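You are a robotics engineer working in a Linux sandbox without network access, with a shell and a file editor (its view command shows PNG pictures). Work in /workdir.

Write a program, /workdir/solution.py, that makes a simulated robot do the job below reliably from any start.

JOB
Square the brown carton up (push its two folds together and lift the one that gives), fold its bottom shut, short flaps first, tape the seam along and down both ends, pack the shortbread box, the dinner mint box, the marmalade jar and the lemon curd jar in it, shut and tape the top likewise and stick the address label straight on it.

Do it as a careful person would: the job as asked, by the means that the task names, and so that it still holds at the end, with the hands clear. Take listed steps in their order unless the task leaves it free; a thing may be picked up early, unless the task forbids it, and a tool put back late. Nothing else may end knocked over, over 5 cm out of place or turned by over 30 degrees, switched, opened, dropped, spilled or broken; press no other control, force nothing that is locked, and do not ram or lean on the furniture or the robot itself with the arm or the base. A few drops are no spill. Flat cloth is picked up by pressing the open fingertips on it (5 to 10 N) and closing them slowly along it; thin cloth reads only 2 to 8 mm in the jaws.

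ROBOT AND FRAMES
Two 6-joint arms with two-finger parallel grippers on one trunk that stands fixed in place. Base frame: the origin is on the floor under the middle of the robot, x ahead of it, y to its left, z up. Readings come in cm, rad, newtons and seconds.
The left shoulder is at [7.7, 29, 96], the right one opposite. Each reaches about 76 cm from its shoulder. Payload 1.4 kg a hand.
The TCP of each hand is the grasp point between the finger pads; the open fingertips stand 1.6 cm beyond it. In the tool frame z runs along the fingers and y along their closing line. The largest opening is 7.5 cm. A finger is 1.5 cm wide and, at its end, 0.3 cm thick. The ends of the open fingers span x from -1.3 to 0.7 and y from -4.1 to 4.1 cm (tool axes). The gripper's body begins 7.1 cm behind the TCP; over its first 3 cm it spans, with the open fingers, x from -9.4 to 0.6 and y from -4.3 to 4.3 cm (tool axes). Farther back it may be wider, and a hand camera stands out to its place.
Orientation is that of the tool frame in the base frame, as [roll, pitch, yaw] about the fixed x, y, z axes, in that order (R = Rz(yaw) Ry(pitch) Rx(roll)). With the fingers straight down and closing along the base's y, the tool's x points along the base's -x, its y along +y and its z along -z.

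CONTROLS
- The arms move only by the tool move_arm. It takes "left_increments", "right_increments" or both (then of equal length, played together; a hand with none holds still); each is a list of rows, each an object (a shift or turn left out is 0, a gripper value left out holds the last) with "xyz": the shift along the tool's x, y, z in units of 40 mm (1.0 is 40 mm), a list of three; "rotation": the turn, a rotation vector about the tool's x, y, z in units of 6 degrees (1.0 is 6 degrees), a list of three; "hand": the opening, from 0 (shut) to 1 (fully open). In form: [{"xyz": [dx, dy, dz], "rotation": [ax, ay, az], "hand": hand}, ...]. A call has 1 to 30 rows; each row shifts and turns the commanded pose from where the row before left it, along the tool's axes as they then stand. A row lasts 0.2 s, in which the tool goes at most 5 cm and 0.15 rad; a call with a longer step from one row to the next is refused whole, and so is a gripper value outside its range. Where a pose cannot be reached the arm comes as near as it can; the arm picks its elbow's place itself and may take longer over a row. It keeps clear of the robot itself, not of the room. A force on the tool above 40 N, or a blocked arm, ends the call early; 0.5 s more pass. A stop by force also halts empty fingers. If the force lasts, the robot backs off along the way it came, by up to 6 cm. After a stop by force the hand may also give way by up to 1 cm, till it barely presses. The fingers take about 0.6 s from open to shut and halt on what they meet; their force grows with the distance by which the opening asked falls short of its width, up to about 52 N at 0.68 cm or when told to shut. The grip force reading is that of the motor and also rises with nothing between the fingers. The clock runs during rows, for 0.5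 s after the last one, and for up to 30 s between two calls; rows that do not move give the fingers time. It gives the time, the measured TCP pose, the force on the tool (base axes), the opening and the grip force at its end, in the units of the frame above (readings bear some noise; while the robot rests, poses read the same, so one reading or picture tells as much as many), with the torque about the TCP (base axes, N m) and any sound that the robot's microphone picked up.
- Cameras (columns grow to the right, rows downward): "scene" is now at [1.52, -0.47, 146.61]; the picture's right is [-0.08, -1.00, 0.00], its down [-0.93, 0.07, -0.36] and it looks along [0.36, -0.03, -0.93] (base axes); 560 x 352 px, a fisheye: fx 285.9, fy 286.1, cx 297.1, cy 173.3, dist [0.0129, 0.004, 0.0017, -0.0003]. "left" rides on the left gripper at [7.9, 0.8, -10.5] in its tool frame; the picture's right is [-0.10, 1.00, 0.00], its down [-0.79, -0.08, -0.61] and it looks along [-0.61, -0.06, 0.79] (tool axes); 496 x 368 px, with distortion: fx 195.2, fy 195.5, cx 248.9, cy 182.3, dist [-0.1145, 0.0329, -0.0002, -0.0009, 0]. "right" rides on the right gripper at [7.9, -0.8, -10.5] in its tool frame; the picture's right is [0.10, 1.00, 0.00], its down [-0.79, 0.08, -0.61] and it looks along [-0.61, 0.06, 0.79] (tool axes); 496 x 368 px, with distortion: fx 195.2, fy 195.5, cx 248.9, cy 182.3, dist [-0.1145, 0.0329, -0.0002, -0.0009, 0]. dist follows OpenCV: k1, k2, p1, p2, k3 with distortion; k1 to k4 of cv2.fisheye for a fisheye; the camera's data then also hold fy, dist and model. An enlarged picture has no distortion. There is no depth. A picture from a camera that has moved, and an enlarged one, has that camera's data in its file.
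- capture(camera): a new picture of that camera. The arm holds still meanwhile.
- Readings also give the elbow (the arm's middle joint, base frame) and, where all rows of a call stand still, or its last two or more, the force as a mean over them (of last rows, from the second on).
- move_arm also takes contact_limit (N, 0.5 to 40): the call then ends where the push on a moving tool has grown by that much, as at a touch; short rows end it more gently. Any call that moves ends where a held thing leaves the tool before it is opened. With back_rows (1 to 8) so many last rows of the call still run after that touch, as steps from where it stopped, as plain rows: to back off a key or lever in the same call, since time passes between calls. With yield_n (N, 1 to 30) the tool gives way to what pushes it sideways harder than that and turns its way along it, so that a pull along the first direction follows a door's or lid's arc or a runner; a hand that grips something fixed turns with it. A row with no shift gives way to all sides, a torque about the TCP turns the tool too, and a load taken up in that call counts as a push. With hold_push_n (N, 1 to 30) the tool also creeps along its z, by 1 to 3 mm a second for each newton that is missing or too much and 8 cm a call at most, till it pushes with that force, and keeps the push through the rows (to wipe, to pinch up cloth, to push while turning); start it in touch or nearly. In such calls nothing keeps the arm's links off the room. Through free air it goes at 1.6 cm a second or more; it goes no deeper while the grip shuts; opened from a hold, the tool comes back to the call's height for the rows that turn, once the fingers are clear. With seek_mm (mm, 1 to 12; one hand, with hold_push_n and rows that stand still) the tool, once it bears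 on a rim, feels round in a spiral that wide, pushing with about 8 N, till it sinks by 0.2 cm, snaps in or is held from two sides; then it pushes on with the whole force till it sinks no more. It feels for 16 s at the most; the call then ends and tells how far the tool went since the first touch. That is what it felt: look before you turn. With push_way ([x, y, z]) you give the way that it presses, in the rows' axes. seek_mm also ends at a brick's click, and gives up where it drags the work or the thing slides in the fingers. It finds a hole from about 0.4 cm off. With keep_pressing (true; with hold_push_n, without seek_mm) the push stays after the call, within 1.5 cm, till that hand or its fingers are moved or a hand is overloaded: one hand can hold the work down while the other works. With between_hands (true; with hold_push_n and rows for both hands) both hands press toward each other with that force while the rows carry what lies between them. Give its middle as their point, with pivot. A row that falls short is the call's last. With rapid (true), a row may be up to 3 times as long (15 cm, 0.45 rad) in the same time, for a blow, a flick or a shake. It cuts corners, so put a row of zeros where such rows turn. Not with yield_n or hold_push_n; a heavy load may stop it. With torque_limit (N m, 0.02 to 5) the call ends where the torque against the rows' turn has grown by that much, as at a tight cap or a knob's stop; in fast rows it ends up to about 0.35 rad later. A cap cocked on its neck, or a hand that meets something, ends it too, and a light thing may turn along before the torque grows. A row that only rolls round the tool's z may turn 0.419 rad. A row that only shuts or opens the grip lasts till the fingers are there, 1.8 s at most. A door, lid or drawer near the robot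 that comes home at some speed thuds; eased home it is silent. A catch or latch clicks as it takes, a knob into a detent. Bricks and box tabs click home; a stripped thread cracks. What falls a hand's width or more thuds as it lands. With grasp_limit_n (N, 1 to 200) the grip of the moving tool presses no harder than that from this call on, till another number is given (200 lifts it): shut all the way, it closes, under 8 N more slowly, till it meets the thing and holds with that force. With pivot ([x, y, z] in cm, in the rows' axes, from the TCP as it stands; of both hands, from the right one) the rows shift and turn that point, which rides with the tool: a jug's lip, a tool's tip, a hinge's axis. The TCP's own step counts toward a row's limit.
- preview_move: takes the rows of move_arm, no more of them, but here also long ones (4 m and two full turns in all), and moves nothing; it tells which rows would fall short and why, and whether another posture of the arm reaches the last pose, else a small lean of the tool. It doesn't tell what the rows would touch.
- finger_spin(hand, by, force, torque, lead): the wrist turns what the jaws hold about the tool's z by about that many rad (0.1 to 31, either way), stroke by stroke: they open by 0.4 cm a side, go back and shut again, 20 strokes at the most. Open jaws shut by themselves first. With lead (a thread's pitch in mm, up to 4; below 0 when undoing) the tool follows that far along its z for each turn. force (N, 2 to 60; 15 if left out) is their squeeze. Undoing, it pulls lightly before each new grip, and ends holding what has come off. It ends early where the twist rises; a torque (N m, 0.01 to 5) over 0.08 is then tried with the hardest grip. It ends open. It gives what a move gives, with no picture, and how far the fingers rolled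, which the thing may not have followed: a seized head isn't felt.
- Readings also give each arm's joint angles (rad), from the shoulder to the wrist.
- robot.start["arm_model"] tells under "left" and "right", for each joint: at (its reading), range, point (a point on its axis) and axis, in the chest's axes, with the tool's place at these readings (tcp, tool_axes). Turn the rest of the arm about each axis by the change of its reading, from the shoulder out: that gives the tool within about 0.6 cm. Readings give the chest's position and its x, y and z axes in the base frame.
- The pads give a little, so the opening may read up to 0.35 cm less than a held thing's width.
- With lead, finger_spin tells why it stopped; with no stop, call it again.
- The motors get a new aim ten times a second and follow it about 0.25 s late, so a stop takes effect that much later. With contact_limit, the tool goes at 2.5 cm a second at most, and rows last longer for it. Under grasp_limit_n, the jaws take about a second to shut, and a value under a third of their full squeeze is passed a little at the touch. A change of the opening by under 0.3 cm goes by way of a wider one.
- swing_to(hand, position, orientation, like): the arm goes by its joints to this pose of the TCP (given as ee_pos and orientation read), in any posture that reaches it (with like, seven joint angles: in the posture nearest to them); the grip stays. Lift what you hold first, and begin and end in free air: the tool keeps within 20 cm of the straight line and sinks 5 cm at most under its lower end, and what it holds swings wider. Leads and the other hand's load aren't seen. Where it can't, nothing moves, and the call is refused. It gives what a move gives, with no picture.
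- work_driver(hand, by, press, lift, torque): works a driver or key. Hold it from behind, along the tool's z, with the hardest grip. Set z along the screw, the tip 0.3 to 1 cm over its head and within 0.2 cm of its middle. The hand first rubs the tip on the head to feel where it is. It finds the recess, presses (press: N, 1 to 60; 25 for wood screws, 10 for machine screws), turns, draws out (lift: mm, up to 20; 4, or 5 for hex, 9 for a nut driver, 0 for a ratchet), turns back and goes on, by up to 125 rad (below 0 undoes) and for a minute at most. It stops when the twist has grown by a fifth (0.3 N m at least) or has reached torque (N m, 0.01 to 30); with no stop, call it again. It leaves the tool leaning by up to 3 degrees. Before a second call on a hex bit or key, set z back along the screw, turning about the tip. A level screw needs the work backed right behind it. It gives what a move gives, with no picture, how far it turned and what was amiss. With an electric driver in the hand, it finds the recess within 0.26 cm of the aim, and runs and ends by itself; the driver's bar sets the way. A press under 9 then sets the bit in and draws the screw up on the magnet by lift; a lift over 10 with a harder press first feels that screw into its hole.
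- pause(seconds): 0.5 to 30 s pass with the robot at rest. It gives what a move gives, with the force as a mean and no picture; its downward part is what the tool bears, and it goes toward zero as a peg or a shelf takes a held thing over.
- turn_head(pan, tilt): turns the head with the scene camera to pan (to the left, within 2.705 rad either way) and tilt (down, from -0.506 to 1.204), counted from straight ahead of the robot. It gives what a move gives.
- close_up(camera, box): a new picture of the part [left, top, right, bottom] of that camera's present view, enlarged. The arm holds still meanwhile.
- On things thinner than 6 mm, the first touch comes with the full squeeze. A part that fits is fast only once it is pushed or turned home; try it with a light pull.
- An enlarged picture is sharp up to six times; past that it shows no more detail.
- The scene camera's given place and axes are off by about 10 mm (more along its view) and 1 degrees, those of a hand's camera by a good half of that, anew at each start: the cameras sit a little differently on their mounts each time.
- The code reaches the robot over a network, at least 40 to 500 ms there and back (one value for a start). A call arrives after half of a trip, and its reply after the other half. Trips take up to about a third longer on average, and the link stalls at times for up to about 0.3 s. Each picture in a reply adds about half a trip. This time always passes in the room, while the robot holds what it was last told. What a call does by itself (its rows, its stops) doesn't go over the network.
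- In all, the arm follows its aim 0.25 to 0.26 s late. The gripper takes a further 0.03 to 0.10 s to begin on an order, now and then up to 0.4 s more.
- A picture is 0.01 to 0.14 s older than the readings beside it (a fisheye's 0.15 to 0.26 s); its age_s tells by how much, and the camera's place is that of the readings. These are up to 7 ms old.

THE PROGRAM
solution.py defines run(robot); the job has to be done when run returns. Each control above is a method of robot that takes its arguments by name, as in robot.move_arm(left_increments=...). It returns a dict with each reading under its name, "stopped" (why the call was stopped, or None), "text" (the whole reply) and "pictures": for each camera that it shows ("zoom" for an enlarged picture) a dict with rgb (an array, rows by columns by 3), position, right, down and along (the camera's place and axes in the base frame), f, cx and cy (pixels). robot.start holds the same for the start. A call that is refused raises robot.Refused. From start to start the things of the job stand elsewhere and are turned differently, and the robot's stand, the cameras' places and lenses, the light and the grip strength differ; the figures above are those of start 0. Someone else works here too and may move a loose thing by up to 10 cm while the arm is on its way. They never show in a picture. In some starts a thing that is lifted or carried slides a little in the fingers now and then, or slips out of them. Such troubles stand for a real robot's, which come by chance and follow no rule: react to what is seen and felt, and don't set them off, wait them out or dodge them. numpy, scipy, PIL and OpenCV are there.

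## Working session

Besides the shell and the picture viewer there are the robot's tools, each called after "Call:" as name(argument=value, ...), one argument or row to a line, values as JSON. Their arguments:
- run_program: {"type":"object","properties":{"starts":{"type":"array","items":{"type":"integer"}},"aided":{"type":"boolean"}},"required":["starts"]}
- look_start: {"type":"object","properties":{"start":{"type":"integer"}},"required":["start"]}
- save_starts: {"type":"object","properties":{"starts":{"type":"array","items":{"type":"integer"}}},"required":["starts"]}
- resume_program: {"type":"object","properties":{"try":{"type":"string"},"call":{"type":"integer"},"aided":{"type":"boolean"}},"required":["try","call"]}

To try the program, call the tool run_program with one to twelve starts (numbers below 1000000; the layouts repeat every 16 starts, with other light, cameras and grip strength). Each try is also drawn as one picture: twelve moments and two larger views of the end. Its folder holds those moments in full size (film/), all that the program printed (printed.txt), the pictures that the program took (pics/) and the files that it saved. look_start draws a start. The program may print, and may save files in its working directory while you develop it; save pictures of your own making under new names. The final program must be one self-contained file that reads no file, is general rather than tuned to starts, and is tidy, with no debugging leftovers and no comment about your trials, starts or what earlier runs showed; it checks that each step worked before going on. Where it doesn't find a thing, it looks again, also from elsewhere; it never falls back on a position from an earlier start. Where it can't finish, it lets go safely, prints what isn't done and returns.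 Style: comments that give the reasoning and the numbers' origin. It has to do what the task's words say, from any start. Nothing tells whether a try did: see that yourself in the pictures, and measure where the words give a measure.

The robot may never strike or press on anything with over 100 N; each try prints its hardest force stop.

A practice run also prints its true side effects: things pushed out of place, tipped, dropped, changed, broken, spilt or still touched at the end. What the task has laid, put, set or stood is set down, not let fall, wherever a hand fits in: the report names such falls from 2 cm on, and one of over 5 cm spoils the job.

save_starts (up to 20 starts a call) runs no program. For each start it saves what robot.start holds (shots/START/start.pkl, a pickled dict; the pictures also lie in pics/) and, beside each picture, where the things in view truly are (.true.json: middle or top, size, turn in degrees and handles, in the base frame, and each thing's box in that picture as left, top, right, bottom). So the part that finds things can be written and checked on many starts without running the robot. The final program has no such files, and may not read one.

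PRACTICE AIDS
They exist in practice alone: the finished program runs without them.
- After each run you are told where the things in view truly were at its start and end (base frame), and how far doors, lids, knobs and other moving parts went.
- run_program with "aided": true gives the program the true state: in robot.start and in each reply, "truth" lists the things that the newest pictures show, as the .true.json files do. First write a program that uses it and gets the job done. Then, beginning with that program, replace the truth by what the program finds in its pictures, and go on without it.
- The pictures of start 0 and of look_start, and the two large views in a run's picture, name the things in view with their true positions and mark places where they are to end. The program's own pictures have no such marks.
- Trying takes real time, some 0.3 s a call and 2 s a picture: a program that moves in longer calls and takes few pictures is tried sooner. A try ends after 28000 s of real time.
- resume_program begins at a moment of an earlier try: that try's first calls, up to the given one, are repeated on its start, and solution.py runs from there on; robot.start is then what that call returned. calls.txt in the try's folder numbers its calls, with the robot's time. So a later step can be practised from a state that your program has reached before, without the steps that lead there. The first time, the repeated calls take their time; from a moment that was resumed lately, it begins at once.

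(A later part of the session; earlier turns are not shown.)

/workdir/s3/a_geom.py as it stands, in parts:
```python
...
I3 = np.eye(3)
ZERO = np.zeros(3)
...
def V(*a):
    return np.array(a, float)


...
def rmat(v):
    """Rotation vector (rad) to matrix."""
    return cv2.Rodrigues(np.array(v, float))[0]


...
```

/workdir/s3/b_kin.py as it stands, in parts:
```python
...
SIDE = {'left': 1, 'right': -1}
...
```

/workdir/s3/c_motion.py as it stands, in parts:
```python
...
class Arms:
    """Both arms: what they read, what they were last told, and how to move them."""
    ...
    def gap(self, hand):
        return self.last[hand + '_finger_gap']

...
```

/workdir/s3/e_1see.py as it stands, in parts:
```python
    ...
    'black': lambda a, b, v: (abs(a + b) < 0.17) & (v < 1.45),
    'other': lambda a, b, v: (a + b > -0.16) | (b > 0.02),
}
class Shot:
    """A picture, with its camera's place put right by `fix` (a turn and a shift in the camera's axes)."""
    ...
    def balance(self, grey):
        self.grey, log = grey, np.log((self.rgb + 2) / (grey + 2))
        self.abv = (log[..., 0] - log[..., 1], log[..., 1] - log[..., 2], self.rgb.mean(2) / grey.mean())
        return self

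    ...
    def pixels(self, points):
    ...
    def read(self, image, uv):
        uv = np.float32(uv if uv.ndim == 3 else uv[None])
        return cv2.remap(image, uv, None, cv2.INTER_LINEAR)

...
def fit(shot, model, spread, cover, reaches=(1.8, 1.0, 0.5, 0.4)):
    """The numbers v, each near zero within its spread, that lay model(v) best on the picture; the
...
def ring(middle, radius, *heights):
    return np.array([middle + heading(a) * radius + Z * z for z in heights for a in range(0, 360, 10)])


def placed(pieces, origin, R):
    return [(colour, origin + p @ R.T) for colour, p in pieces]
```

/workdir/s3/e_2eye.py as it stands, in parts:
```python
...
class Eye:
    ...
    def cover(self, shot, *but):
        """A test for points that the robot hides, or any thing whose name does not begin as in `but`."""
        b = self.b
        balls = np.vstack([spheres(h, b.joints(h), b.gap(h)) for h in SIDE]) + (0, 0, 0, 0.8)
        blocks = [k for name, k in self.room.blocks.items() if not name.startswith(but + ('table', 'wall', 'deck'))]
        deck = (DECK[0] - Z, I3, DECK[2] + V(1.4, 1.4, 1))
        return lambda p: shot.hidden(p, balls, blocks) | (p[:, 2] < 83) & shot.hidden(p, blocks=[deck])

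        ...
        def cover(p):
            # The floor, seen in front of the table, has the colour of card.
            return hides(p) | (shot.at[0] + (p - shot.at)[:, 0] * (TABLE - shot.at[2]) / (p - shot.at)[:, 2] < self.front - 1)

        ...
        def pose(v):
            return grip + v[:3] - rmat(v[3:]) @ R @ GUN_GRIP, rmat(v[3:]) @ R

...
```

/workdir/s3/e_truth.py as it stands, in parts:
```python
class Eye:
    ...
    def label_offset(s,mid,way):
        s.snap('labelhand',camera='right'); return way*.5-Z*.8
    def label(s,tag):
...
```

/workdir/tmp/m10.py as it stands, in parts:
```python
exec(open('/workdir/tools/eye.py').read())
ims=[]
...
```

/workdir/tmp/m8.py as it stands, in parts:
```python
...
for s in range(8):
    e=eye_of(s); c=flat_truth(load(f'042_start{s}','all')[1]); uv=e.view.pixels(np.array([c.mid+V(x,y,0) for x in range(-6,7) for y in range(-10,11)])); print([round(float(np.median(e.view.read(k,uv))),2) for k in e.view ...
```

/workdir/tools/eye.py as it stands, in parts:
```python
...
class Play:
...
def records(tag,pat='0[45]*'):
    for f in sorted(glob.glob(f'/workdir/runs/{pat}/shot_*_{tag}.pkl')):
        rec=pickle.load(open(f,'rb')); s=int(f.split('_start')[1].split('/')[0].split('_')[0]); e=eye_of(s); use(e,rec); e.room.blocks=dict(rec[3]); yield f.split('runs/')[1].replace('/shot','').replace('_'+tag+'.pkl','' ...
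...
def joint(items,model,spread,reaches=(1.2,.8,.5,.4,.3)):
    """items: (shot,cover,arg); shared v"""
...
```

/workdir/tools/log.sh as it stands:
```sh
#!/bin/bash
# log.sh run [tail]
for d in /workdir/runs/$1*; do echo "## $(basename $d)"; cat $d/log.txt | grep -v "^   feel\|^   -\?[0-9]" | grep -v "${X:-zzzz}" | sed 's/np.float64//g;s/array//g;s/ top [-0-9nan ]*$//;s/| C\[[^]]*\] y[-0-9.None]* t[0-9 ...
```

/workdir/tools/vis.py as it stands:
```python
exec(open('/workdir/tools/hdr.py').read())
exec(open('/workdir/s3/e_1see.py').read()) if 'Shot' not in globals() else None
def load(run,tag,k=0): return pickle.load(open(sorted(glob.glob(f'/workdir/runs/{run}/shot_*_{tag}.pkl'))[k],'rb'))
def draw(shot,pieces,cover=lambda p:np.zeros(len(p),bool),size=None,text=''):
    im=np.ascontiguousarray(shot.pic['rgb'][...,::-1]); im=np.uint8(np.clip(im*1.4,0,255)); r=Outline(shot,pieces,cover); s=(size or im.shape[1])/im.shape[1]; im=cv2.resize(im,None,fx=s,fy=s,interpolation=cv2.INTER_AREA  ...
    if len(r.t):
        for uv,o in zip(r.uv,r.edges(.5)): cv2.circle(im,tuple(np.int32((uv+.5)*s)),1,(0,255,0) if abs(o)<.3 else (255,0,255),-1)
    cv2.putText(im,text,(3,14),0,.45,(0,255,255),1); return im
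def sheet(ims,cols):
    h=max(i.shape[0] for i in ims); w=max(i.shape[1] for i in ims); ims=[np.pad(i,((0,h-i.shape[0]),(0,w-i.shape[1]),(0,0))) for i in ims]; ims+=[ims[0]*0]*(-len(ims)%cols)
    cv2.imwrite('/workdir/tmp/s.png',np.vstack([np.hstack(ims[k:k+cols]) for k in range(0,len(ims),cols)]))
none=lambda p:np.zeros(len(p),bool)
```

View /workdir/tmp/s.png

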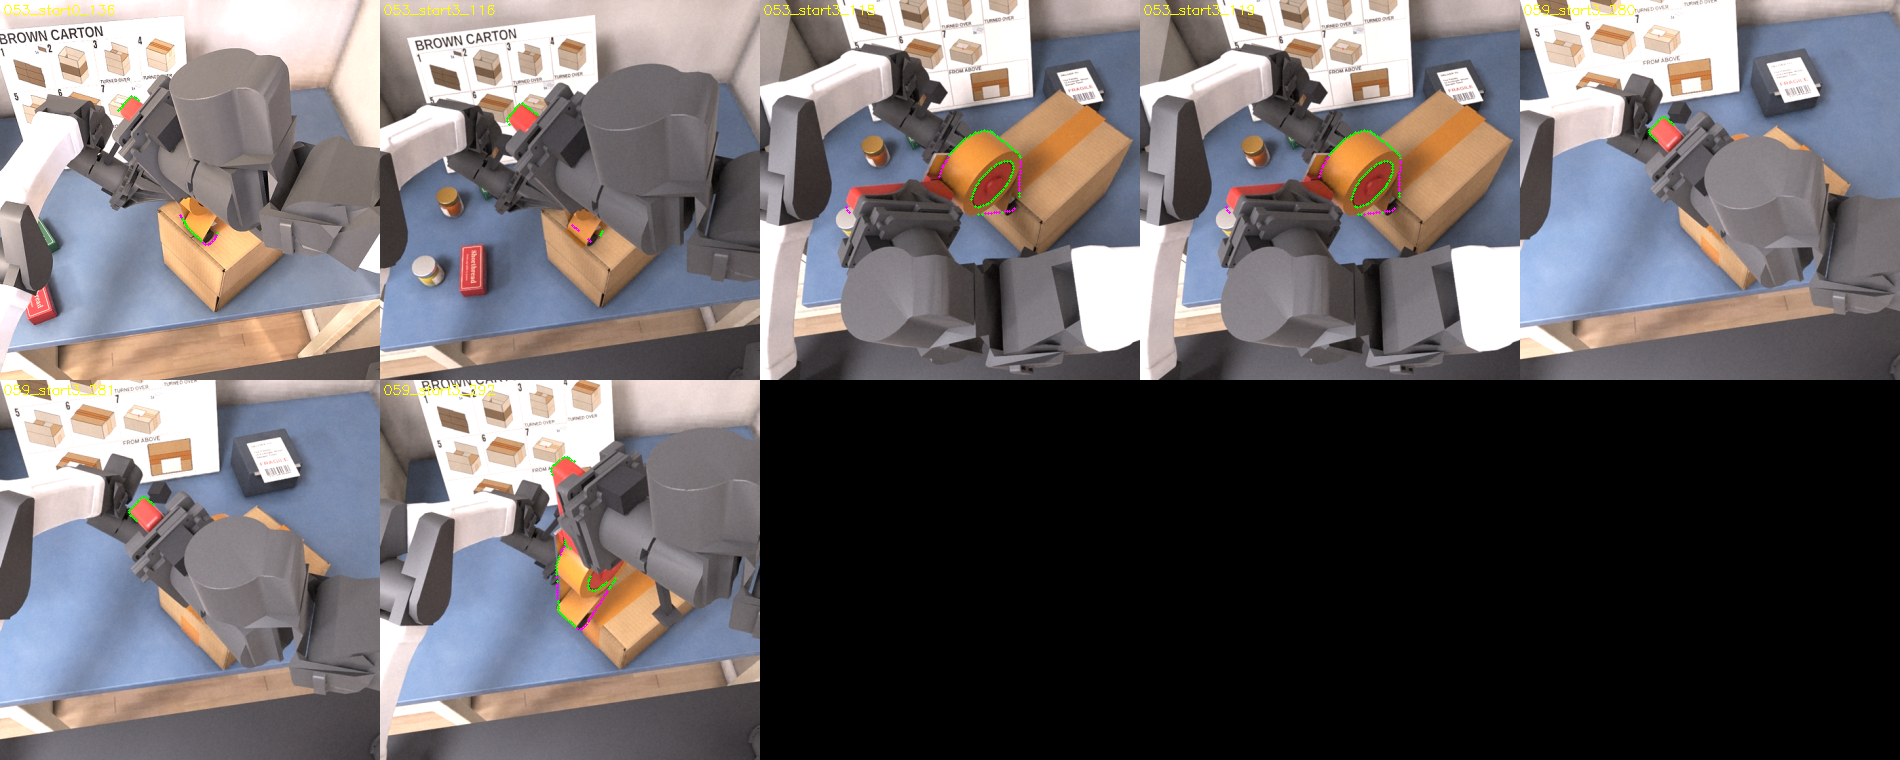

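```bash
cd /workdir && cat s3/g_3pack.py s3/g_4label.py s3/run_main.txt; sed -n 1,94p s3/b_kin.py
```

```text
    # ------------------------------------------------------------ the goods

    def pinches(self, name, packing):
        """Ways to pinch a thing where it stands, the best first, as (score, hand, posture). For
        packing the hand has to stand as it will in the carton: tilted by 6 on a box, by 40 on a jar."""
        mid, axes, size = self.room.blocks[name]
        jar, found = abs(size[0] - size[1]) < 0.1, []
        gauge = self.room.gauge(['box'] if self.c.angle < 10 else [], [name])
        for hand in [self.packer] if packing else SIDE:
            if jar:
                outward = azimuth(mid - V(6, 30 * SIDE[hand], 0))
                ways = [(heading(outward + a), tilt, 0, 0, abs(a) / 300 + abs(tilt - 40) / 200)
                        for a in range(-120, 121, 15) for tilt in ((40,) if packing else (0, 20, 40, 50))]
            elif packing:
                ways = [(s * axes[:, 0], 6, lean, size[0] / 2 - 2.4, abs(lean) / 30)
                        for s in (1, -1) for lean in (0, 6, -6)]
            else:
                ways = [(rot(Z, skew) @ axes[:, 0] * s, tilt, lean, along, (abs(lean) + abs(skew) + 2 * abs(along)) / 30)
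                        for s in (1, -1) for tilt in (0, 15, 30, 42, 49) for along in (0, -1.5, -3, 2)
                        for lean, skew in ((0, 0), (7, 0), (-7, 0), (10, 10), (-10, -10), (10, 18), (-10, -18))]
            for way, tilt, lean, along, cost in ways:
                R = rot(way, lean) @ camera_out(way, tilt)
                tip = V(*mid[:2], TABLE + (2.6 if size[2] > 4.5 else 1.2 + abs(lean) / 30)) + way * along
                p = tip - R @ TIP + jar * way * TIP[2] * sin(tilt)
                q, slack = solve(hand, p, R)
                above, slack_above = solve(hand, p + Z * 7, R)
                spare = min(slack.min(), slack_above.min())
                if spare > 0.05:
                    clear = min(gauge(spheres(hand, k, 7.5)).min() for k in (q, above))
                    if clear > 0.4:
                        found.append((min(clear, 0.9) + 3 * min(spare, 0.25) - cost - 0.3 * (hand == 'right'), hand, q))
        return sorted(found, key=lambda f: -f[0])

    def pick(self, name, choose):
        """Pinch a thing as choose() says, by hand and posture, and lift it. Returns the hand, the
        posture and the thing's pose in the hand's axes."""
        b = self.b
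        for _ in range(4):
            hand, q = choose()
            self.rest([OTHER[hand]])
            b.travel({hand: offset(hand, q, Z * 7)}, 7.5)
            # It may have been moved while the arm was on its way.
            moved = self.eye.thing(name, hand)
            if norm(moved) < 2:
                break
        else:
            raise Failed(f'the {name} does not stay put')
        q = offset(hand, q, moved)
        b.move({hand: [offset(hand, q, Z * z) for z in (5, 2.5, 0)]}, speed=9)
        mid, axes, size = self.room.blocks[name]
        b.grip(hand, 0, grasp_limit_n=25)
        note('pinch', name, hand, b.gap(hand), b.point(hand) - mid)
        if not DRY and not size[1] - 0.8 < b.gap(hand) < size[1] + 1.6:
            b.grip(hand, 7.5)
            b.shift({hand: Z * 7})
            raise Failed(f'the {name} is not in the hand')
        p, R = b.pose(hand)
        del self.room.blocks[name]
        held = R.T @ (mid - p), R.T @ axes, size
        b.load[hand] = outline(*held) + (0, 0, 0, 0.4)
        b.move({hand: [pressing(hand, offset(hand, q, Z * z), Z * GOODS_WEIGHT, ZERO) for z in (0, 3.5, 7)]}, speed=12)
        return hand, q, held

    def set_down(self, hand, q, height, opening):
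        """Lower what the hand holds from `height` to the posture q, let go and rise again."""
        b = self.b
        way = [offset(hand, q, Z * z) for z in np.linspace(height, 0, int(height / 3) + 2)]
        b.travel({hand: pressing(hand, way[0], Z * GOODS_WEIGHT, ZERO)})
        b.move({hand: [pressing(hand, k, Z * GOODS_WEIGHT, ZERO) for k in way[1:-1]]}, speed=12)
        b.move({hand: [offset(hand, q, -Z * 0.3)]}, speed=5)
        short = b.point(hand) - (lambda p, R: p + R @ TIP)(*tool_pose(hand, q))
        note('set', short, b.gap(hand), state(b)[:50])
        if short[2] > 1.5:
            b.move({hand: way[::-1]}, speed=12)
            return False
        b.grip(hand, min(7.5, b.gap(hand) + opening), grasp_limit_n=200)
        b.load[hand] = None
        b.move({hand: way[-2::-1]}, speed=14)
        return True

    def bring(self, name, free={}):
        """Stand a thing where it can be taken for packing, clear of the blocks in `free` too."""
        plan = []

        def choose():
            places, kinds, options = self.free_places(name, free), set(), []
            for score, hand, q in self.pinches(name, False):
                kind = (hand, *np.round(tool_pose(hand, q)[1][:, 2] * 1.6))
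                if kind not in kinds and len(kinds) < 9:
                    kinds.add(kind)
                    rating, *place = self.best_place(name, hand, q, places)
                    options.append((rating + 2 * score, hand, q, place))
            options = [o for o in options if o[3]]
            if not options:
                raise Failed(f'the {name} cannot be stood anywhere better')
            score, hand, q, plan[:] = max(options, key=lambda o: o[0])
            note('place', name, hand, score, self.room.blocks[name][0], plan[1][0])
            return hand, q

        hand = self.pick(name, choose)[0]
        expect(self.set_down(hand, plan[0], 7, 3), f'the {name} did not reach the table')
        self.room.blocks[name] = plan[1]

    def free_places(self, name, free):
        """Free places on the table for a thing, the best first, as (score, middle, turn)."""
        mid, axes, size = self.room.blocks[name]
        others = Room()
        others.blocks = {**self.room.blocks, **free}
        gauge, eye, options = others.gauge(ignore=['table', name]), self.eye, []
        for x in np.arange(max(eye.front + 4, 24), 62, 3):
            for y in np.arange(eye.side + 98, -20, -2.5):
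                for turn in (0, 30, -30, 60, -60, 90, -90):
                    there, T = V(x, y, mid[2]), rot(Z, turn)
                    body = outline(there, T @ axes, size)
                    clear = min(gauge(body).min(), body[:, 0].min() - eye.front, eye.side + 102 - body[:, 1].max())
                    if clear > 2.2:
                        options.append((min(clear, 5) - 0.06 * norm(there[:2] - V(38, 25)) - abs(turn) / 150, there, T))
        return sorted(options, key=lambda o: -o[0])

    def best_place(self, name, hand, q, places):
        """For a thing pinched at posture q: a score, the posture that sets it down at one of the places,
        and its block there."""
        mid, axes, size = was = self.room.blocks[name]
        p, R = tool_pose(hand, q)
        gauge, best = self.room.gauge(ignore=[name]), (-99,)
        for score, there, T in places:
            if score < best[0]:
                break
            q, slack = solve(hand, there + T @ (p - mid), T @ R)
            if slack.min() > 0.12 and gauge(spheres(hand, q, 7.5)).min() > 0.2:
                self.room.blocks[name] = block = (there, T @ axes, size)
                score -= 0 if self.pinches(name, True) else 4
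                if score > best[0]:
                    best = (score, q, block)
        self.room.blocks[name] = was
        return best

    def slot(self, name, hand):
        """Where a thing's middle goes in the carton, and the hand's axes there. With its camera the hand
        is 20 cm long, so it only fits in lengthwise; it leans so that the fingers' roots clear the side wall."""
        c, (u, w), size = self.c, SLOTS[name], GOODS[name]
        R = rot(c.u, math.copysign(8, -w)) @ camera_out(-SIDE[hand] * c.u, 40 if 'jar' in name else 6)
        return c.at(u * SIDE[hand], w, CARD + 0.3 + size[2] / 2 - HEIGHT), R

    def pack(self, name):
        b = self.b

        def choose():
            for _ in range(3):
                ways = self.pinches(name, True)
                if ways:
                    return ways[0][1:]
                self.bring(name)
            raise Failed(f'the {name} cannot be taken')

        hand, _, (at, axes, size) = self.pick(name, choose)
        q = reach(hand, *self.slot(name, hand), at)
        note('pack', name, hand, whois(b, hand, q, size[1] + 1), whois(b, hand, offset(hand, q, Z * 10), size[1]),
             solve(hand, *tool_pose(hand, q))[1].min())
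        expect(self.set_down(hand, q, 20.5, 1.2), f'the {name} did not reach the bottom of the carton')
        self.eye.snap('packed', camera=hand)
        self.rest([hand])

    def choose_packer(self):
        """The left hand packs if it reaches into the carton well enough, else the right one."""
        def spare(hand):
            poses = [(*self.slot(name, hand), 0 if 'jar' in name else 3) for name in SLOTS]
            return min(solve(hand, p - SIDE[hand] * self.c.u * along, R)[1].min() for p, R, along in poses)
        self.packer = 'left' if spare('left') > min(0.0, spare('right')) else 'right'
        note('packer', self.packer, spare('left'), spare('right'))

    def make_room(self):
        """Stand aside the goods that are behind the carton or too near its left fold."""
        c = self.c
        fold = c.mid + c.u * LENGTH / 2 - c.across * WIDTH / 2
        zone = Room()
        zone.blocks = {'fold': (V(*(fold + c.u * 2.5)[:2], TABLE), c.axes, V(8, 20, 18)),
                       'behind': (V(50, fold[1] - 50, TABLE), I3, V(100, 100, 20))}
        for name in sorted(GOODS, key=lambda n: self.room.blocks[n][0][0]):
            if zone.gauge()(outline(*self.room.blocks[name])).min() < 0:
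                self.bring(name, zone.blocks)
        self.rest()

    # ------------------------------------------------------------ the label

    def label_grip(self):
        """A score, and how the right hand is to be turned from the label's axes to pinch its
        overhang: as level and as straight on as the things in front of the feeder allow."""
        mid, way = self.label
        gauge, options = self.room.gauge(ignore=['feeder']), []
        for tilt, skew, side in product((68, 58, 48), (0, 15, -15, 30, -30, 45, -45), (90, -90)):
            turn = rot(Z, side) @ rot(Y, skew)
            R, spare = camera_out(way, tilt) @ turn, 2.5
            for back in (0, 4):
                q, slack = solve('right', mid - way * LABEL_PINCH - R @ (TIP + Z * back), R)
                spare = min(spare, 15 * slack.min(), gauge(spheres('right', q, 4.5)).min())
            if self.laying_slack(turn) > 0.05:
                options.append((spare + (tilt - 68) / 30 - abs(skew) / 40, spare, tilt, turn))
        return max(options, key=lambda o: o[0], default=(-9, -9, 0, I3))[1:]

    def laying_pose(self, turn, slope, trim=(ZERO, 0.0)):
        """The label's free end is at its place on the near half of the top, the held end up at a slope."""
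        c = self.c
        way = rot(Z, trim[1]) @ c.u
        tip = c.at(LABEL[0] / 2, -3.6, 0.7) + trim[0] + (Z * sin(slope) - way * cos(slope)) * (LABEL[0] - 1)
        R = camera_out(way, 44) @ turn
        return tip - R @ TIP, R

    def laying_slack(self, turn):
        return min(solve('right', *self.laying_pose(turn, slope))[1].min() for slope in (55, 10))

    def take_label(self):
        b = self.b
        spare, tilt, turn = self.label_grip()
        note('label grip', spare, tilt, np.degrees(rvec(turn)))
        mid, way = self.label
        R = camera_out(way, tilt) @ turn
        q = reach('right', mid - way * LABEL_PINCH, R, TIP)
        b.travel({'right': offset('right', q, -R[:, 2] * 4)}, 4.5)
        q = offset('right', q, self.eye.label_offset(mid, way))
        b.move({'right': [offset('right', q, -R[:, 2] * k) for k in (4, 2, 0)]}, speed=5)
        b.grip('right', 0)
        b.move({'right': [offset('right', q, Z * z - way * z / 3) for z in (2, 5, 9, 13)]}, speed=8)
        b.load['right'] = carried(np.array([(0, 0, z, 3.5) for z in (4, 9)]), ZERO, turn.T @ rot(Z, 90))
        return turn

    def stick_label(self):
        b, c = self.b, self.c
        turn = self.take_label()
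        lay = lambda slope, up=0.0: offset('right', reach('right', *self.laying_pose(turn, slope)), Z * up)
        b.travel({'right': lay(54, 3)})
        self.eye.label('hover')
        b.load['right'] = None
        b.move({'right': [lay(slope) for slope in (54, 42, 30, 18, 10)]}, speed=5)
        self.eye.label('laid')

        def dab(u, force=7.0):
            q = fit_pose('left', c.at(u, -3.6, 0.7), TIP, camera_out(-c.u, 40), weight=np.array([8 * c.u, c.w, 3 * Z]))[0]
            return [offset('left', q, Z * 2.2), q, pressing('left', q, -Z * force)]

        b.travel({'left': offset('left', dab(3.5)[0], Z * 2)}, 4)
        b.move({'left': dab(3.5)}, speed=6)
        b.grip('right', 1.2)
        b.move({'right': [offset('right', b.told['right'], -c.u * 2.5), offset('right', b.told['right'], Z * 4 - c.u * 7)]}, speed=5)
        self.rest(['right'])
        b.move({'left': dab(3.5)[1::-1] + [q for u in (1, -1.5, -4.3, 4.8) for d in [dab(u)] for q in d + d[::-1]]}, speed=8)
        self.rest()
        self.eye.label('end')

    def put_gun_back(self):
        self.take_gun(False)
        self.lay_gun(*self.gun_home)
        self.rest(['right'])
def run(robot):
  try:
    j=Job(Count(robot)); j.survey(); j.make_room(); save(j,'room'); j.square_up(); save(j,'square')
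    j.stand_up(); save(j,'stand')
    j.fold_flaps(135); save(j,'flaps0')
    j.turn_gun(); save(j,'gun')
    j.tape(); save(j,'taped0')
    j.turn_over(); j.choose_packer(); save(j,'over')
    for n in SLOTS: j.pack(n); j.see_carton(); save(j,n[:4])
    j.fold_flaps(117); save(j,'flaps1')
    j.tape(); save(j,'taped1')
    j.put_gun_back(); save(j,'back'); j.stick_label()
  except Failed as e: note('FAILED',e); print(e)

# ---------------------------------------------------------------- the arms' model
# Link lengths and joint ranges are those of robot.start["arm_model"]. Its third
# joint is fixed, which leaves six: pan, three pitches, wrist yaw and roll.

SIDE = {'left': 1, 'right': -1}
OTHER = {'left': 'right', 'right': 'left'}
LOW = V(-2.583, -1.536, 0.035, -1.536, 0.035, -2.059)
HIGH = V(3.019, 2.059, 3.054, 1.536, 3.107, 2.059)
UPPER, FORE, CRANK = 26.4, math.hypot(24.5, 6), math.atan2(6, 24.5)
WRIST = V(-4.4, 0, -16.63)          # where the yaw and roll axes meet, in tool axes
SPRING = V(80, 80, 80, 10, 10, 10)  # N m per rad by which a joint lags its command
TIP = V(0, 0, 1.5)
# On the fingers' sloping edge, which is level when they tilt by 40 degrees: a point 4 cm from
# the tip, and the point midway between tip and heel.
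FINGER_EDGE, FINGER_BAR = V(-3.2, 0, -1.4), V(-5.05, 0, -2.05)


def solve(hand, p, R):
    """Joint angles for a TCP pose, and how far each is from its limit (rad, below 0 if past)."""
    s = SIDE[hand]
    w = p + R @ WRIST - V(6, 30 * s, 96)
    pan = math.atan2(w[1], w[0])
    ca, sa = math.cos(pan), math.sin(pan)
    (xx, _, zx), (xy, _, zy), (xz, _, zz) = ca * R[0] + sa * R[1], ca * R[1] - sa * R[0], R[2]
    yaw, pitch = math.asin(max(-1, min(1, zy))), math.atan2(-zx, -zz)
    ct, st, cb, sb = math.cos(pitch), math.sin(pitch), math.cos(yaw), math.sin(yaw)
    roll = math.atan2(-(st * sb * xx + cb * xy + ct * sb * xz), st * xz - ct * xx)
    r, h = math.hypot(w[0], w[1]) - 2 + 7.4 * st, w[2] + 7.4 * ct
    d = math.hypot(r, h)
    bend = math.acos(max(-1, min(1, (d * d - UPPER ** 2 - FORE ** 2) / (2 * UPPER * FORE))))
    lift = math.atan2(r, h) - math.atan2(FORE * math.sin(bend), UPPER + FORE * math.cos(bend))
    elbow = bend + CRANK
    wrist = (pitch - lift - elbow) % (2 * math.pi) - math.pi
    q = V(-s * pan, lift, elbow, wrist, math.pi / 2 + s * yaw, s * roll)
    slack = np.minimum(q - LOW, HIGH - q)
    slack[2] = min(HIGH[2] - elbow, (UPPER + FORE - d) / 8)  # the straight elbow is a limit too
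    return q, slack


def links(hand, q):
    """Shoulder, elbow and wrist-pitch points, the last link's axes, and the TCP pose."""
    s = SIDE[hand]
    R = rmat((0, 0, -s * q[0]))
    shoulder = V(6, 30 * s, 96) + 2 * R[:, 0]
    elbow = shoulder + UPPER * (R @ V(math.sin(q[1]), 0, math.cos(q[1])))
    knuckle = elbow + R @ rmat((0, q[1] + q[2] - math.pi / 2, 0)) @ V(24.5, 0, 6)
    link = R @ rmat((0, q[1] + q[2] + q[3] - math.pi, 0))
    R = link @ rmat((s * (q[4] - math.pi / 2), 0, 0)) @ rmat((0, 0, s * q[5])) @ DOWN
    return shoulder, elbow, knuckle, link, knuckle - 7.4 * link[:, 2] - R @ WRIST, R


def tool_pose(hand, q):
    return links(hand, q)[4:]


def jacobian(hand, q):
    """Tool shift (m) and turn (rad) per rad of each joint."""
    p, R = tool_pose(hand, q)
    moved = [tool_pose(hand, q + 1e-5 * e) for e in np.eye(6)]
    return np.array([np.r_[(p2 - p) / 100, rvec(R2 @ R.T)] for p2, R2 in moved]).T / 1e-5


def deflection(hand, q, force, at=TIP, torque=ZERO):
    """The joints are springs: so far they must be told beyond q to exert a force at a tool point."""
    arm = tool_pose(hand, q)[1] @ at / 100
    return jacobian(hand, q).T @ np.r_[force, torque + cross(arm, force)] / SPRING


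# The gripper as spheres (x, y, z, radius) in tool axes. A finger is a triangular plate: its
# edge on the camera's side is straight, the other slopes back to a heel. It thickens outward
# from 0.3 cm at the tip to 2.8 cm at its root.
FINGER_XZ = [(0.4, 1.3), (-0.5, 1.3), (0.3, 0), (-1.5, 0.1), (0.1, -1.4), (-2.4, -1.1), (-1.2, -2.4),
             (-0.2, -3), (-3.5, -2.5), (-2.4, -3.9), (-4.6, -3.9), (-0.6, -4.7), (-6, -5.4),
             (-0.8, -6.2), (-3.2, -6), (-8.1, -6.4)]
FINGER = np.array([(x, r, z, r) for x, z in FINGER_XZ for r in [0.15 + 0.16 * (1.6 - z)]])
PALM = np.array([(x, y, -8.3, 1.3) for x in (-8.2, -5.7, -3.1, -0.6) for y in (-3.1, -1, 1, 3.1)]
                + [(-4.4, 0, z, 3) for z in (-10.8, -13, -15)]
                + [(x, 0, -12, 0.7) for x in (-0.5, 1, 2.5, 4, 5.5)] + [(8.3, 0, -11.6, 2.1)])
N_FINGER = 2 * len(FINGER)


def spheres(hand, q, gap, load=None):
    """The whole arm as spheres in the base frame, the fingers first."""
    shoulder, elbow, knuckle, link, p, R = links(hand, q)
    finger = FINGER + (0, gap / 2, 0, 0)
    tool = np.vstack([finger, finger * (1, -1, 1, 1), PALM] + ([] if load is None else [load]))
    tool[:, :3] = p + tool[:, :3] @ R.T
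    wrist = knuckle + np.array([(0, 0, 0), (0, 0, -5), (3.5, 0, -5), (6.5, 0, -5)]) @ link.T
    fore = elbow + np.outer(np.linspace(0, 0.85, 7), knuckle - elbow)
    upper = shoulder + np.outer(np.linspace(0.4, 0.85, 4), elbow - shoulder)
    return np.vstack([tool, np.c_[np.vstack([wrist, fore, upper]), np.full(15, 4.0)]])
```

```bash
cd /workdir && cat > tmp/m11.py <<'E'
exec(open('/workdir/tools/eye.py').read())
ims=[]
for tag,pat in (('thing','053*'),('labelhand','05*'),('lab','057*')):
  for f in sorted(glob.glob(f'/workdir/runs/{pat}/shot_*_{tag}.pkl'))[:9]:
    p,T,rd,bl=pickle.load(open(f,'rb'))
    if p['rgb'].shape[0]==368: im=np.ascontiguousarray(p['rgb'][...,::-1]); cv2.putText(im,f[14:],(3,14),0,.45,(0,255,255),1); ims.append(im)
for s in (0,6):
  for t in ('handL','handR'): ims.append(load(f'042_start{s}',t)[0]['rgb'][...,::-1])
print(len(ims)); sheet(ims[:16],4)
E
python3 tmp/m11.py
```

```text
13
```

View /workdir/tmp/s.png

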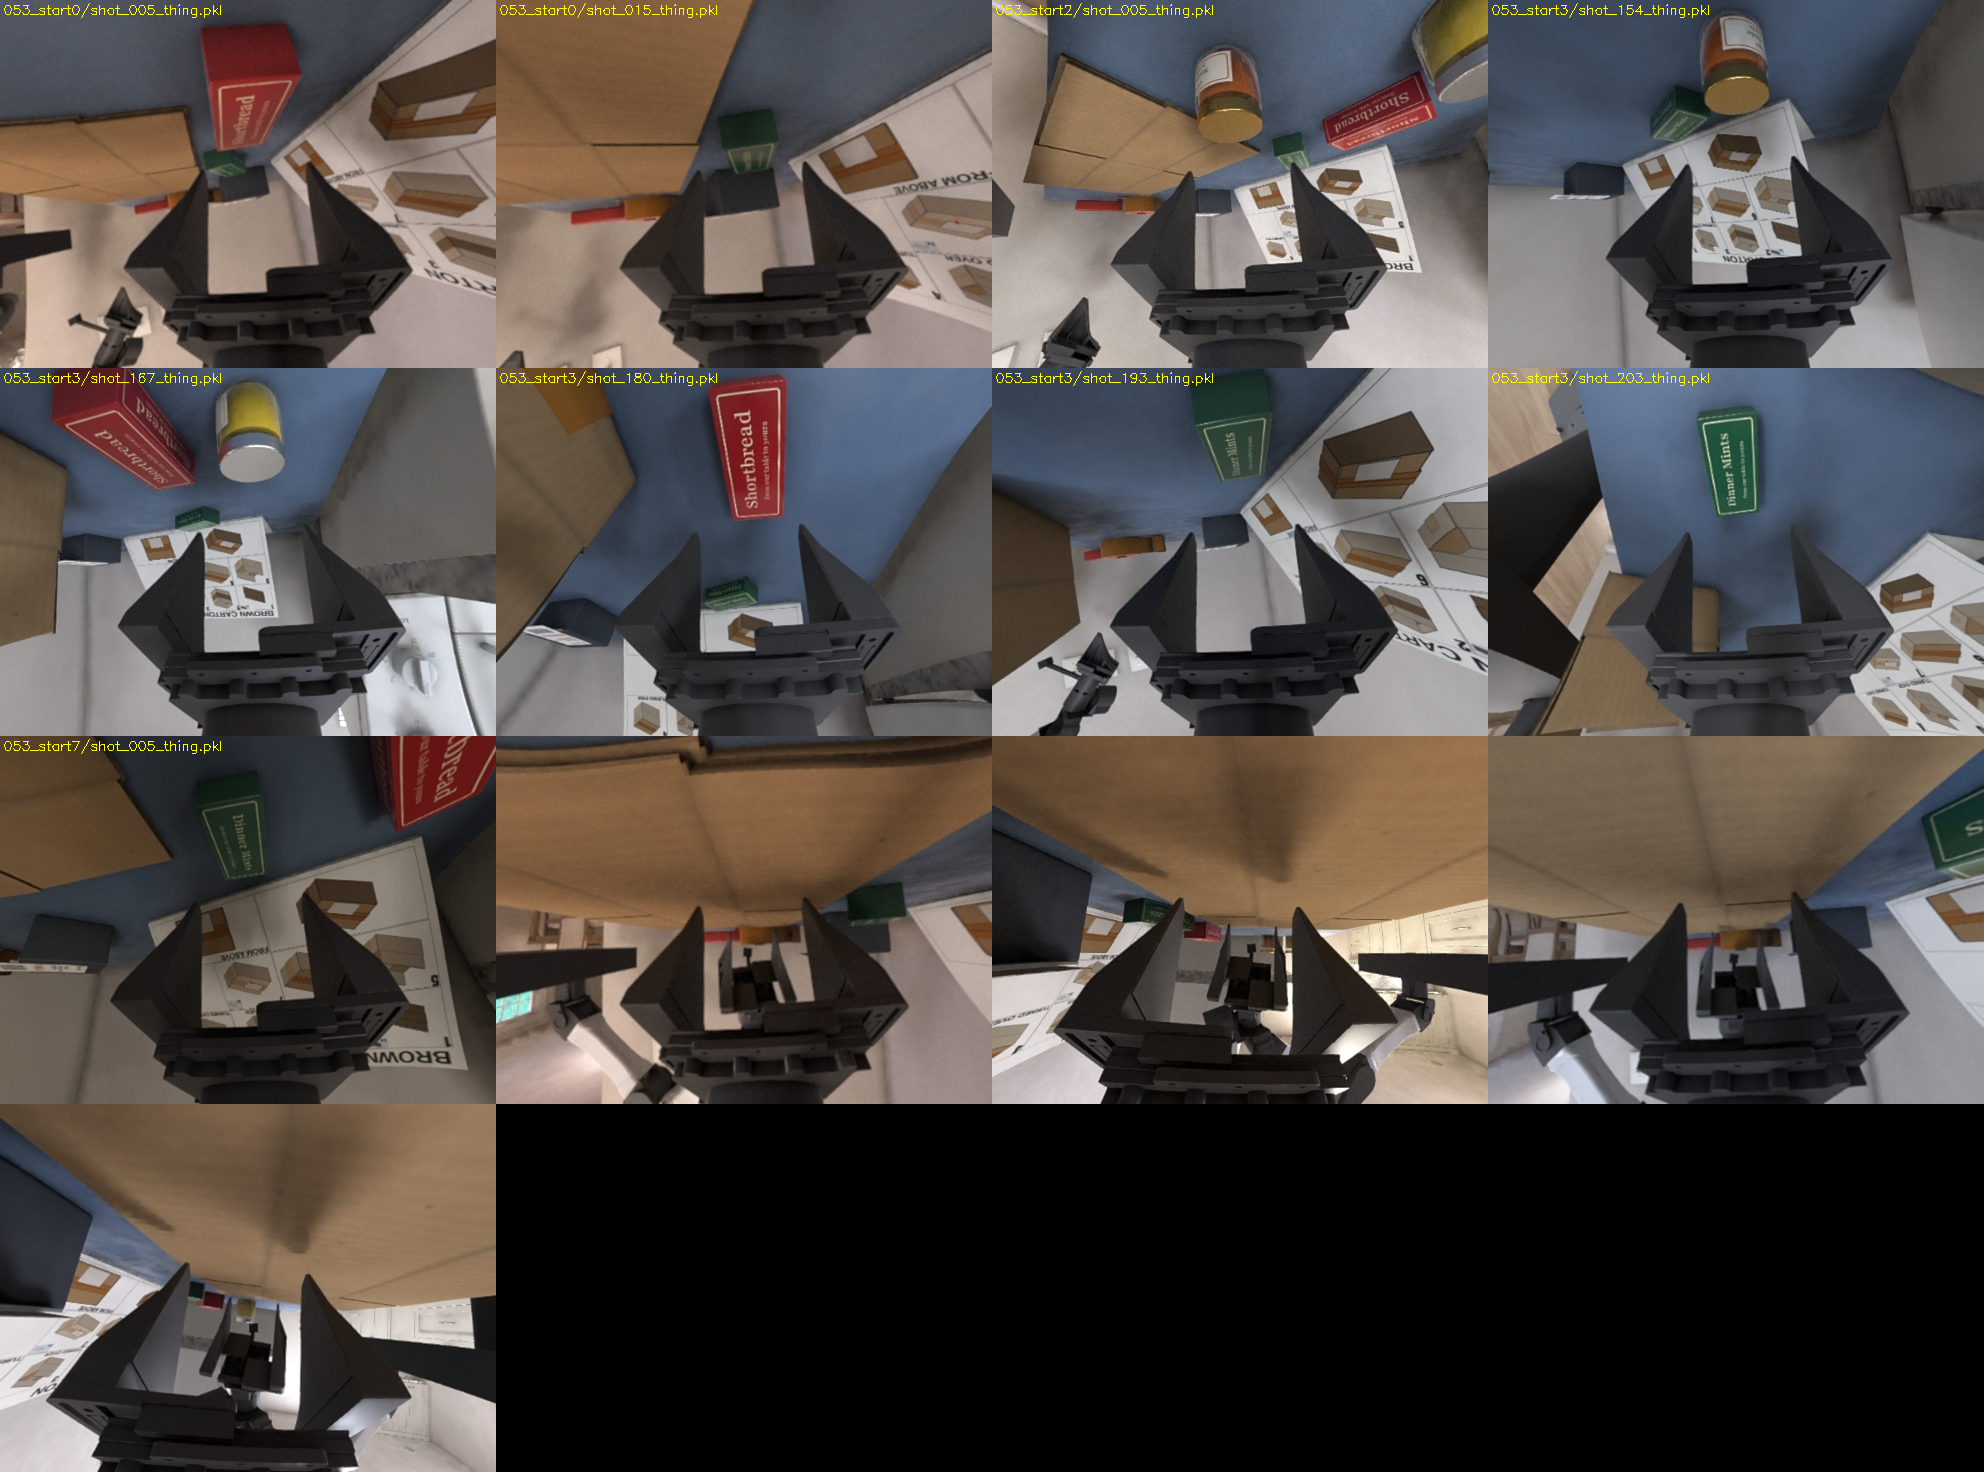

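```bash
cd /workdir && cat > tmp/m12.py <<'E'
exec(open('/workdir/tools/eye.py').read())
np.set_printoptions(precision=2)
items=[]
for name,e,sh,T in records('L','042*'):
    for n in ('marmalade jar','lemon curd jar'): items.append((sh,e.cover(sh),(n,V(*T[n]['centre']))))
def model(v,a):
    return placed([('gold' if a[0][0]=='m' else 'white',ring(ZERO,2.3+v[0],3+v[1],*([1.8+v[5]] if a[0][0]=='m' else []))),('other',np.vstack([ring(ZERO,2.6+v[2],-3+v[3],1+v[4]),ring(ZERO,2.3+v[0],3+v[1])]))],a[1],I3)
v,m=joint(items,model,np.ones(6)*.5); print(v,m)
ims=[]
for sh,cv,a in items:
    im=draw(sh,model(v,a),cv,1400); u,w=np.int32(sh.pixels(a[1])*2.5); im=np.pad(im,((120,120),(120,120),(0,0))); ims.append(im[w:w+240,u:u+240])
COLOURS['dark']=lambda a,b,v: v<1.7
items=[]
for tag,h in (('handL','left'),('handR','right')):
  for k,(name,e,sh,T) in enumerate(records(tag,'042*')):
    p,R=e.b.pose(h); sh=Shot(sh.pic); g=e.b.gap(h)
    sh.balance(np.median(sh.read(sh.rgb,sh.pixels(p+np.array([(0,s*(g/2+y),z) for s in(1,-1) for y in(.5,1) for z in(-3,-4,-5)])@R.T))[0],0))
    items.append((sh,lambda P,p=p,R=R:((P-p)@R)[:,2]<-4,(len(items),p,R,g,sh)))
def fm(v,a):
    k,p,R,g,sh=a; e=v[8+6*k:14+6*k]
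    F=np.array([(x,g/2+y,z) for x,z,t in((.6+v[0],1.6+v[1],.3+v[2]),(-1.2,1.6+v[1],.3+v[2]),(.6+v[3],-7,2.8+v[4]),(-9+v[5],-7,2.8+v[4])) for y in(v[6]+v[7]*(z<0),t)])
    return [(c,(q-sh.at-sh.axes@e[:3])@rmat(sh.axes@e[3:])+sh.at) for c,q in placed([('dark',F),('dark',F*(1,-1,1))],p,R)]
v,m=joint(items,fm,np.r_[.5,.1,.3,.5,1,1,.2,.3,np.tile(V(.3,.3,.7,.005,.005,.005),len(items))],(1.2,1,.7,.5,.3,.2)); print(v[:8],m); print(v[8:].reshape(-1,6)*(1,1,1,57,57,57))
ims+=[draw(sh,fm(v,a),cv,700)[170:410,250:490] for sh,cv,a in items]
sheet(ims,8)
E
python3 tmp/m12.py; X= tools/log.sh 053 400 | grep -A12 "start7" | head -30
```

```text
[ 0.18 -0.35 -0.02  0.49  0.    0.48] 0.04469006698641348
[-0.08  0.01 -0.07 -0.08 -0.08  0.88  0.2   0.29] 0.031441784187614834
[[-0.45 -0.17 -0.58  0.03 -0.11  0.03]
 [-0.08  0.    0.11  0.   -0.01  0.01]
 [ 0.07 -0.22 -0.93  0.05  0.02  0.  ]
 [-0.1   0.08 -0.43 -0.02 -0.02  0.01]
 [ 0.13  0.26  0.75 -0.05  0.03 -0.01]
 [ 0.12 -0.09 -0.28  0.02  0.03 -0.01]
 [-0.06 -0.    0.36  0.   -0.01  0.03]
 [-0.02  0.09 -0.1  -0.02  0.    0.01]
 [-0.13 -0.1   0.44  0.03 -0.04 -0.01]
 [ 0.2   0.43  0.82 -0.08  0.04 -0.02]
 [ 0.11 -0.06  0.09  0.01  0.02 -0.  ]
 [-0.24 -0.26 -0.18  0.05 -0.06  0.01]
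 [ 0.05 -0.02 -0.32  0.    0.01 -0.  ]
 [ 0.39  0.32  0.41 -0.06  0.09 -0.02]
 [ 0.13 -0.04  1.04  0.01  0.02 -0.02]
 [-0.25  0.09  0.1  -0.02 -0.06  0.01]]
## 053_start7
place dinner mint box left 7.86 [57.5 5.3 75.5] [42 25.5 75.5]
pinch dinner mint box left 0.0 [-0 0 0.]
FAILED the dinner mint box is not in the hand
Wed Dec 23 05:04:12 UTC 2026
```

View /workdir/tmp/s.png

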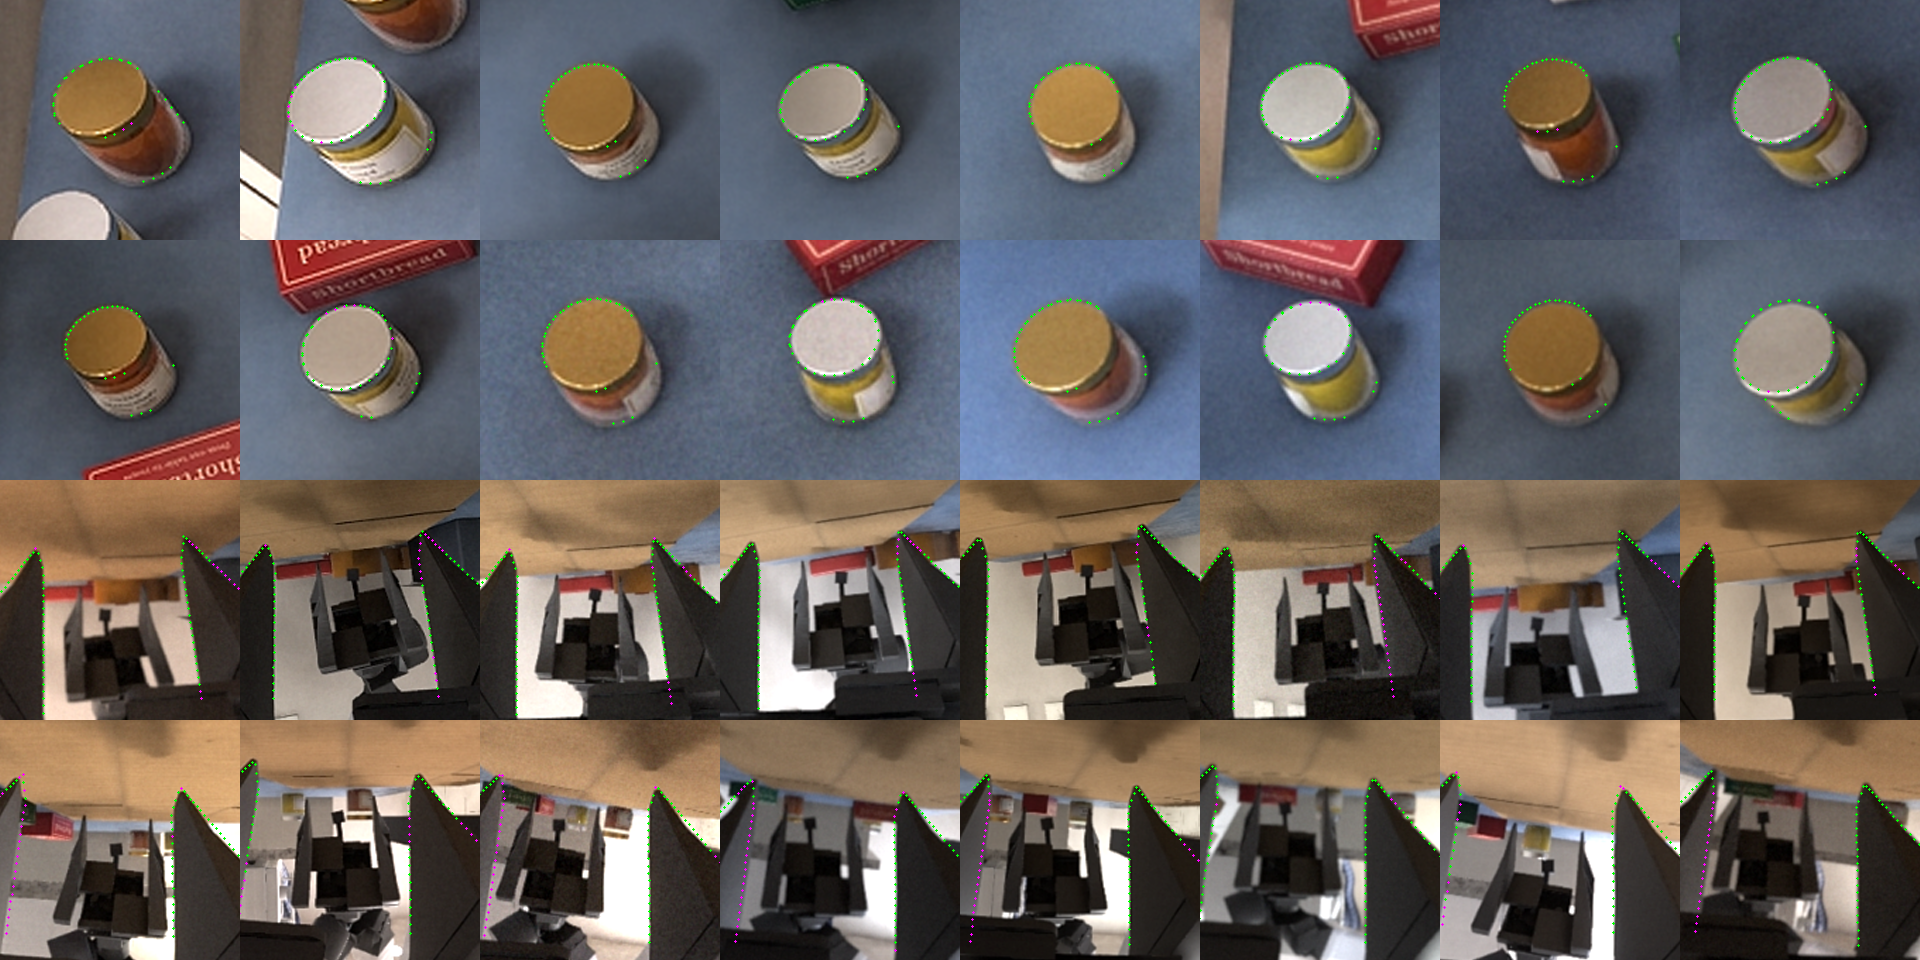

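```bash
cd /workdir && python3 - <<'E'
s=open('s3/e_1see.py').read()
s=s.replace("    'other':","    'dark': lambda a, b, v: (abs(a + b - 0.05) < 0.24) & (v < 2),\n    'other':")
open('s3/e_1see.py','w').write(s)
E
cat > tmp/m13.py <<'E'
exec(open('/workdir/tools/eye.py').read())
np.set_printoptions(precision=2)
ims=[]
F=np.array([(x,3.75+y,z) for x,z,ys in((.5,1.6,(.2,.25)),(-1.2,1.6,(.2,.25)),(.5,-7,(.5,2.7)),(-8.1,-7,(.5,2.7))) for y in ys])
for h in SIDE:
  for s in range(8):
    st=pickle.load(open(f'/workdir/shots/{s}/start.pkl','rb')); b=Arms(Play({k:v for k,v in st.items() if k!='pictures'})); p,R=b.pose(h); sh=Shot(st['pictures'][h])
    sh.balance(np.median(sh.read(sh.rgb,sh.pixels(p+np.array([(0,s*(3.75+y),z) for s in(1,-1) for y in(.6,1,1.4) for z in(-3,-4,-5)])@R.T))[0],0))
    m=lambda v:placed([('dark',F),('dark',F*(1,-1,1))],p-sh.axes@v,R); cv=lambda P:((P-p)@R)[:,2]<-4
    v,q,L=fit(sh,m,V(.3,.3,.7),cv,(1.2,1,.7,.5,.3,.2)); print(h,s,v,round(q,2),round(L)); ims.append(draw(sh,m(v),cv)[110:290,130:370])
sheet(ims,8)
E
python3 tmp/m13.py
```

```text
left 0 [-0.39 -0.16 -0.55] 0.89 31
left 1 [-0.04  0.02  0.12] 0.89 28
left 2 [ 0.04 -0.14 -0.84] 0.63 31
left 3 [-0.22  0.27 -0.49] 0.89 31
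left 4 [0.11 0.33 0.65] 0.9 27
left 5 [ 0.07  0.11 -0.46] 0.76 31
left 6 [-0.04  0.02  0.35] 0.92 27
left 7 [-0.11  0.12 -0.16] 0.9 30
right 0 [ 0.04 -0.12  0.79] 0.79 25
right 1 [0.27 0.64 0.85] 0.94 27
right 2 [ 0.1  -0.12  0.32] 0.88 28
right 3 [-0.47 -0.28 -0.62] 0.9 30
right 4 [-0.    0.05 -0.76] 0.81 32
right 5 [0.32 0.33 0.36] 0.84 29
right 6 [ 0.24 -0.15  1.12] 0.93 24
right 7 [-0.49  0.11 -0.46] 0.88 31
```

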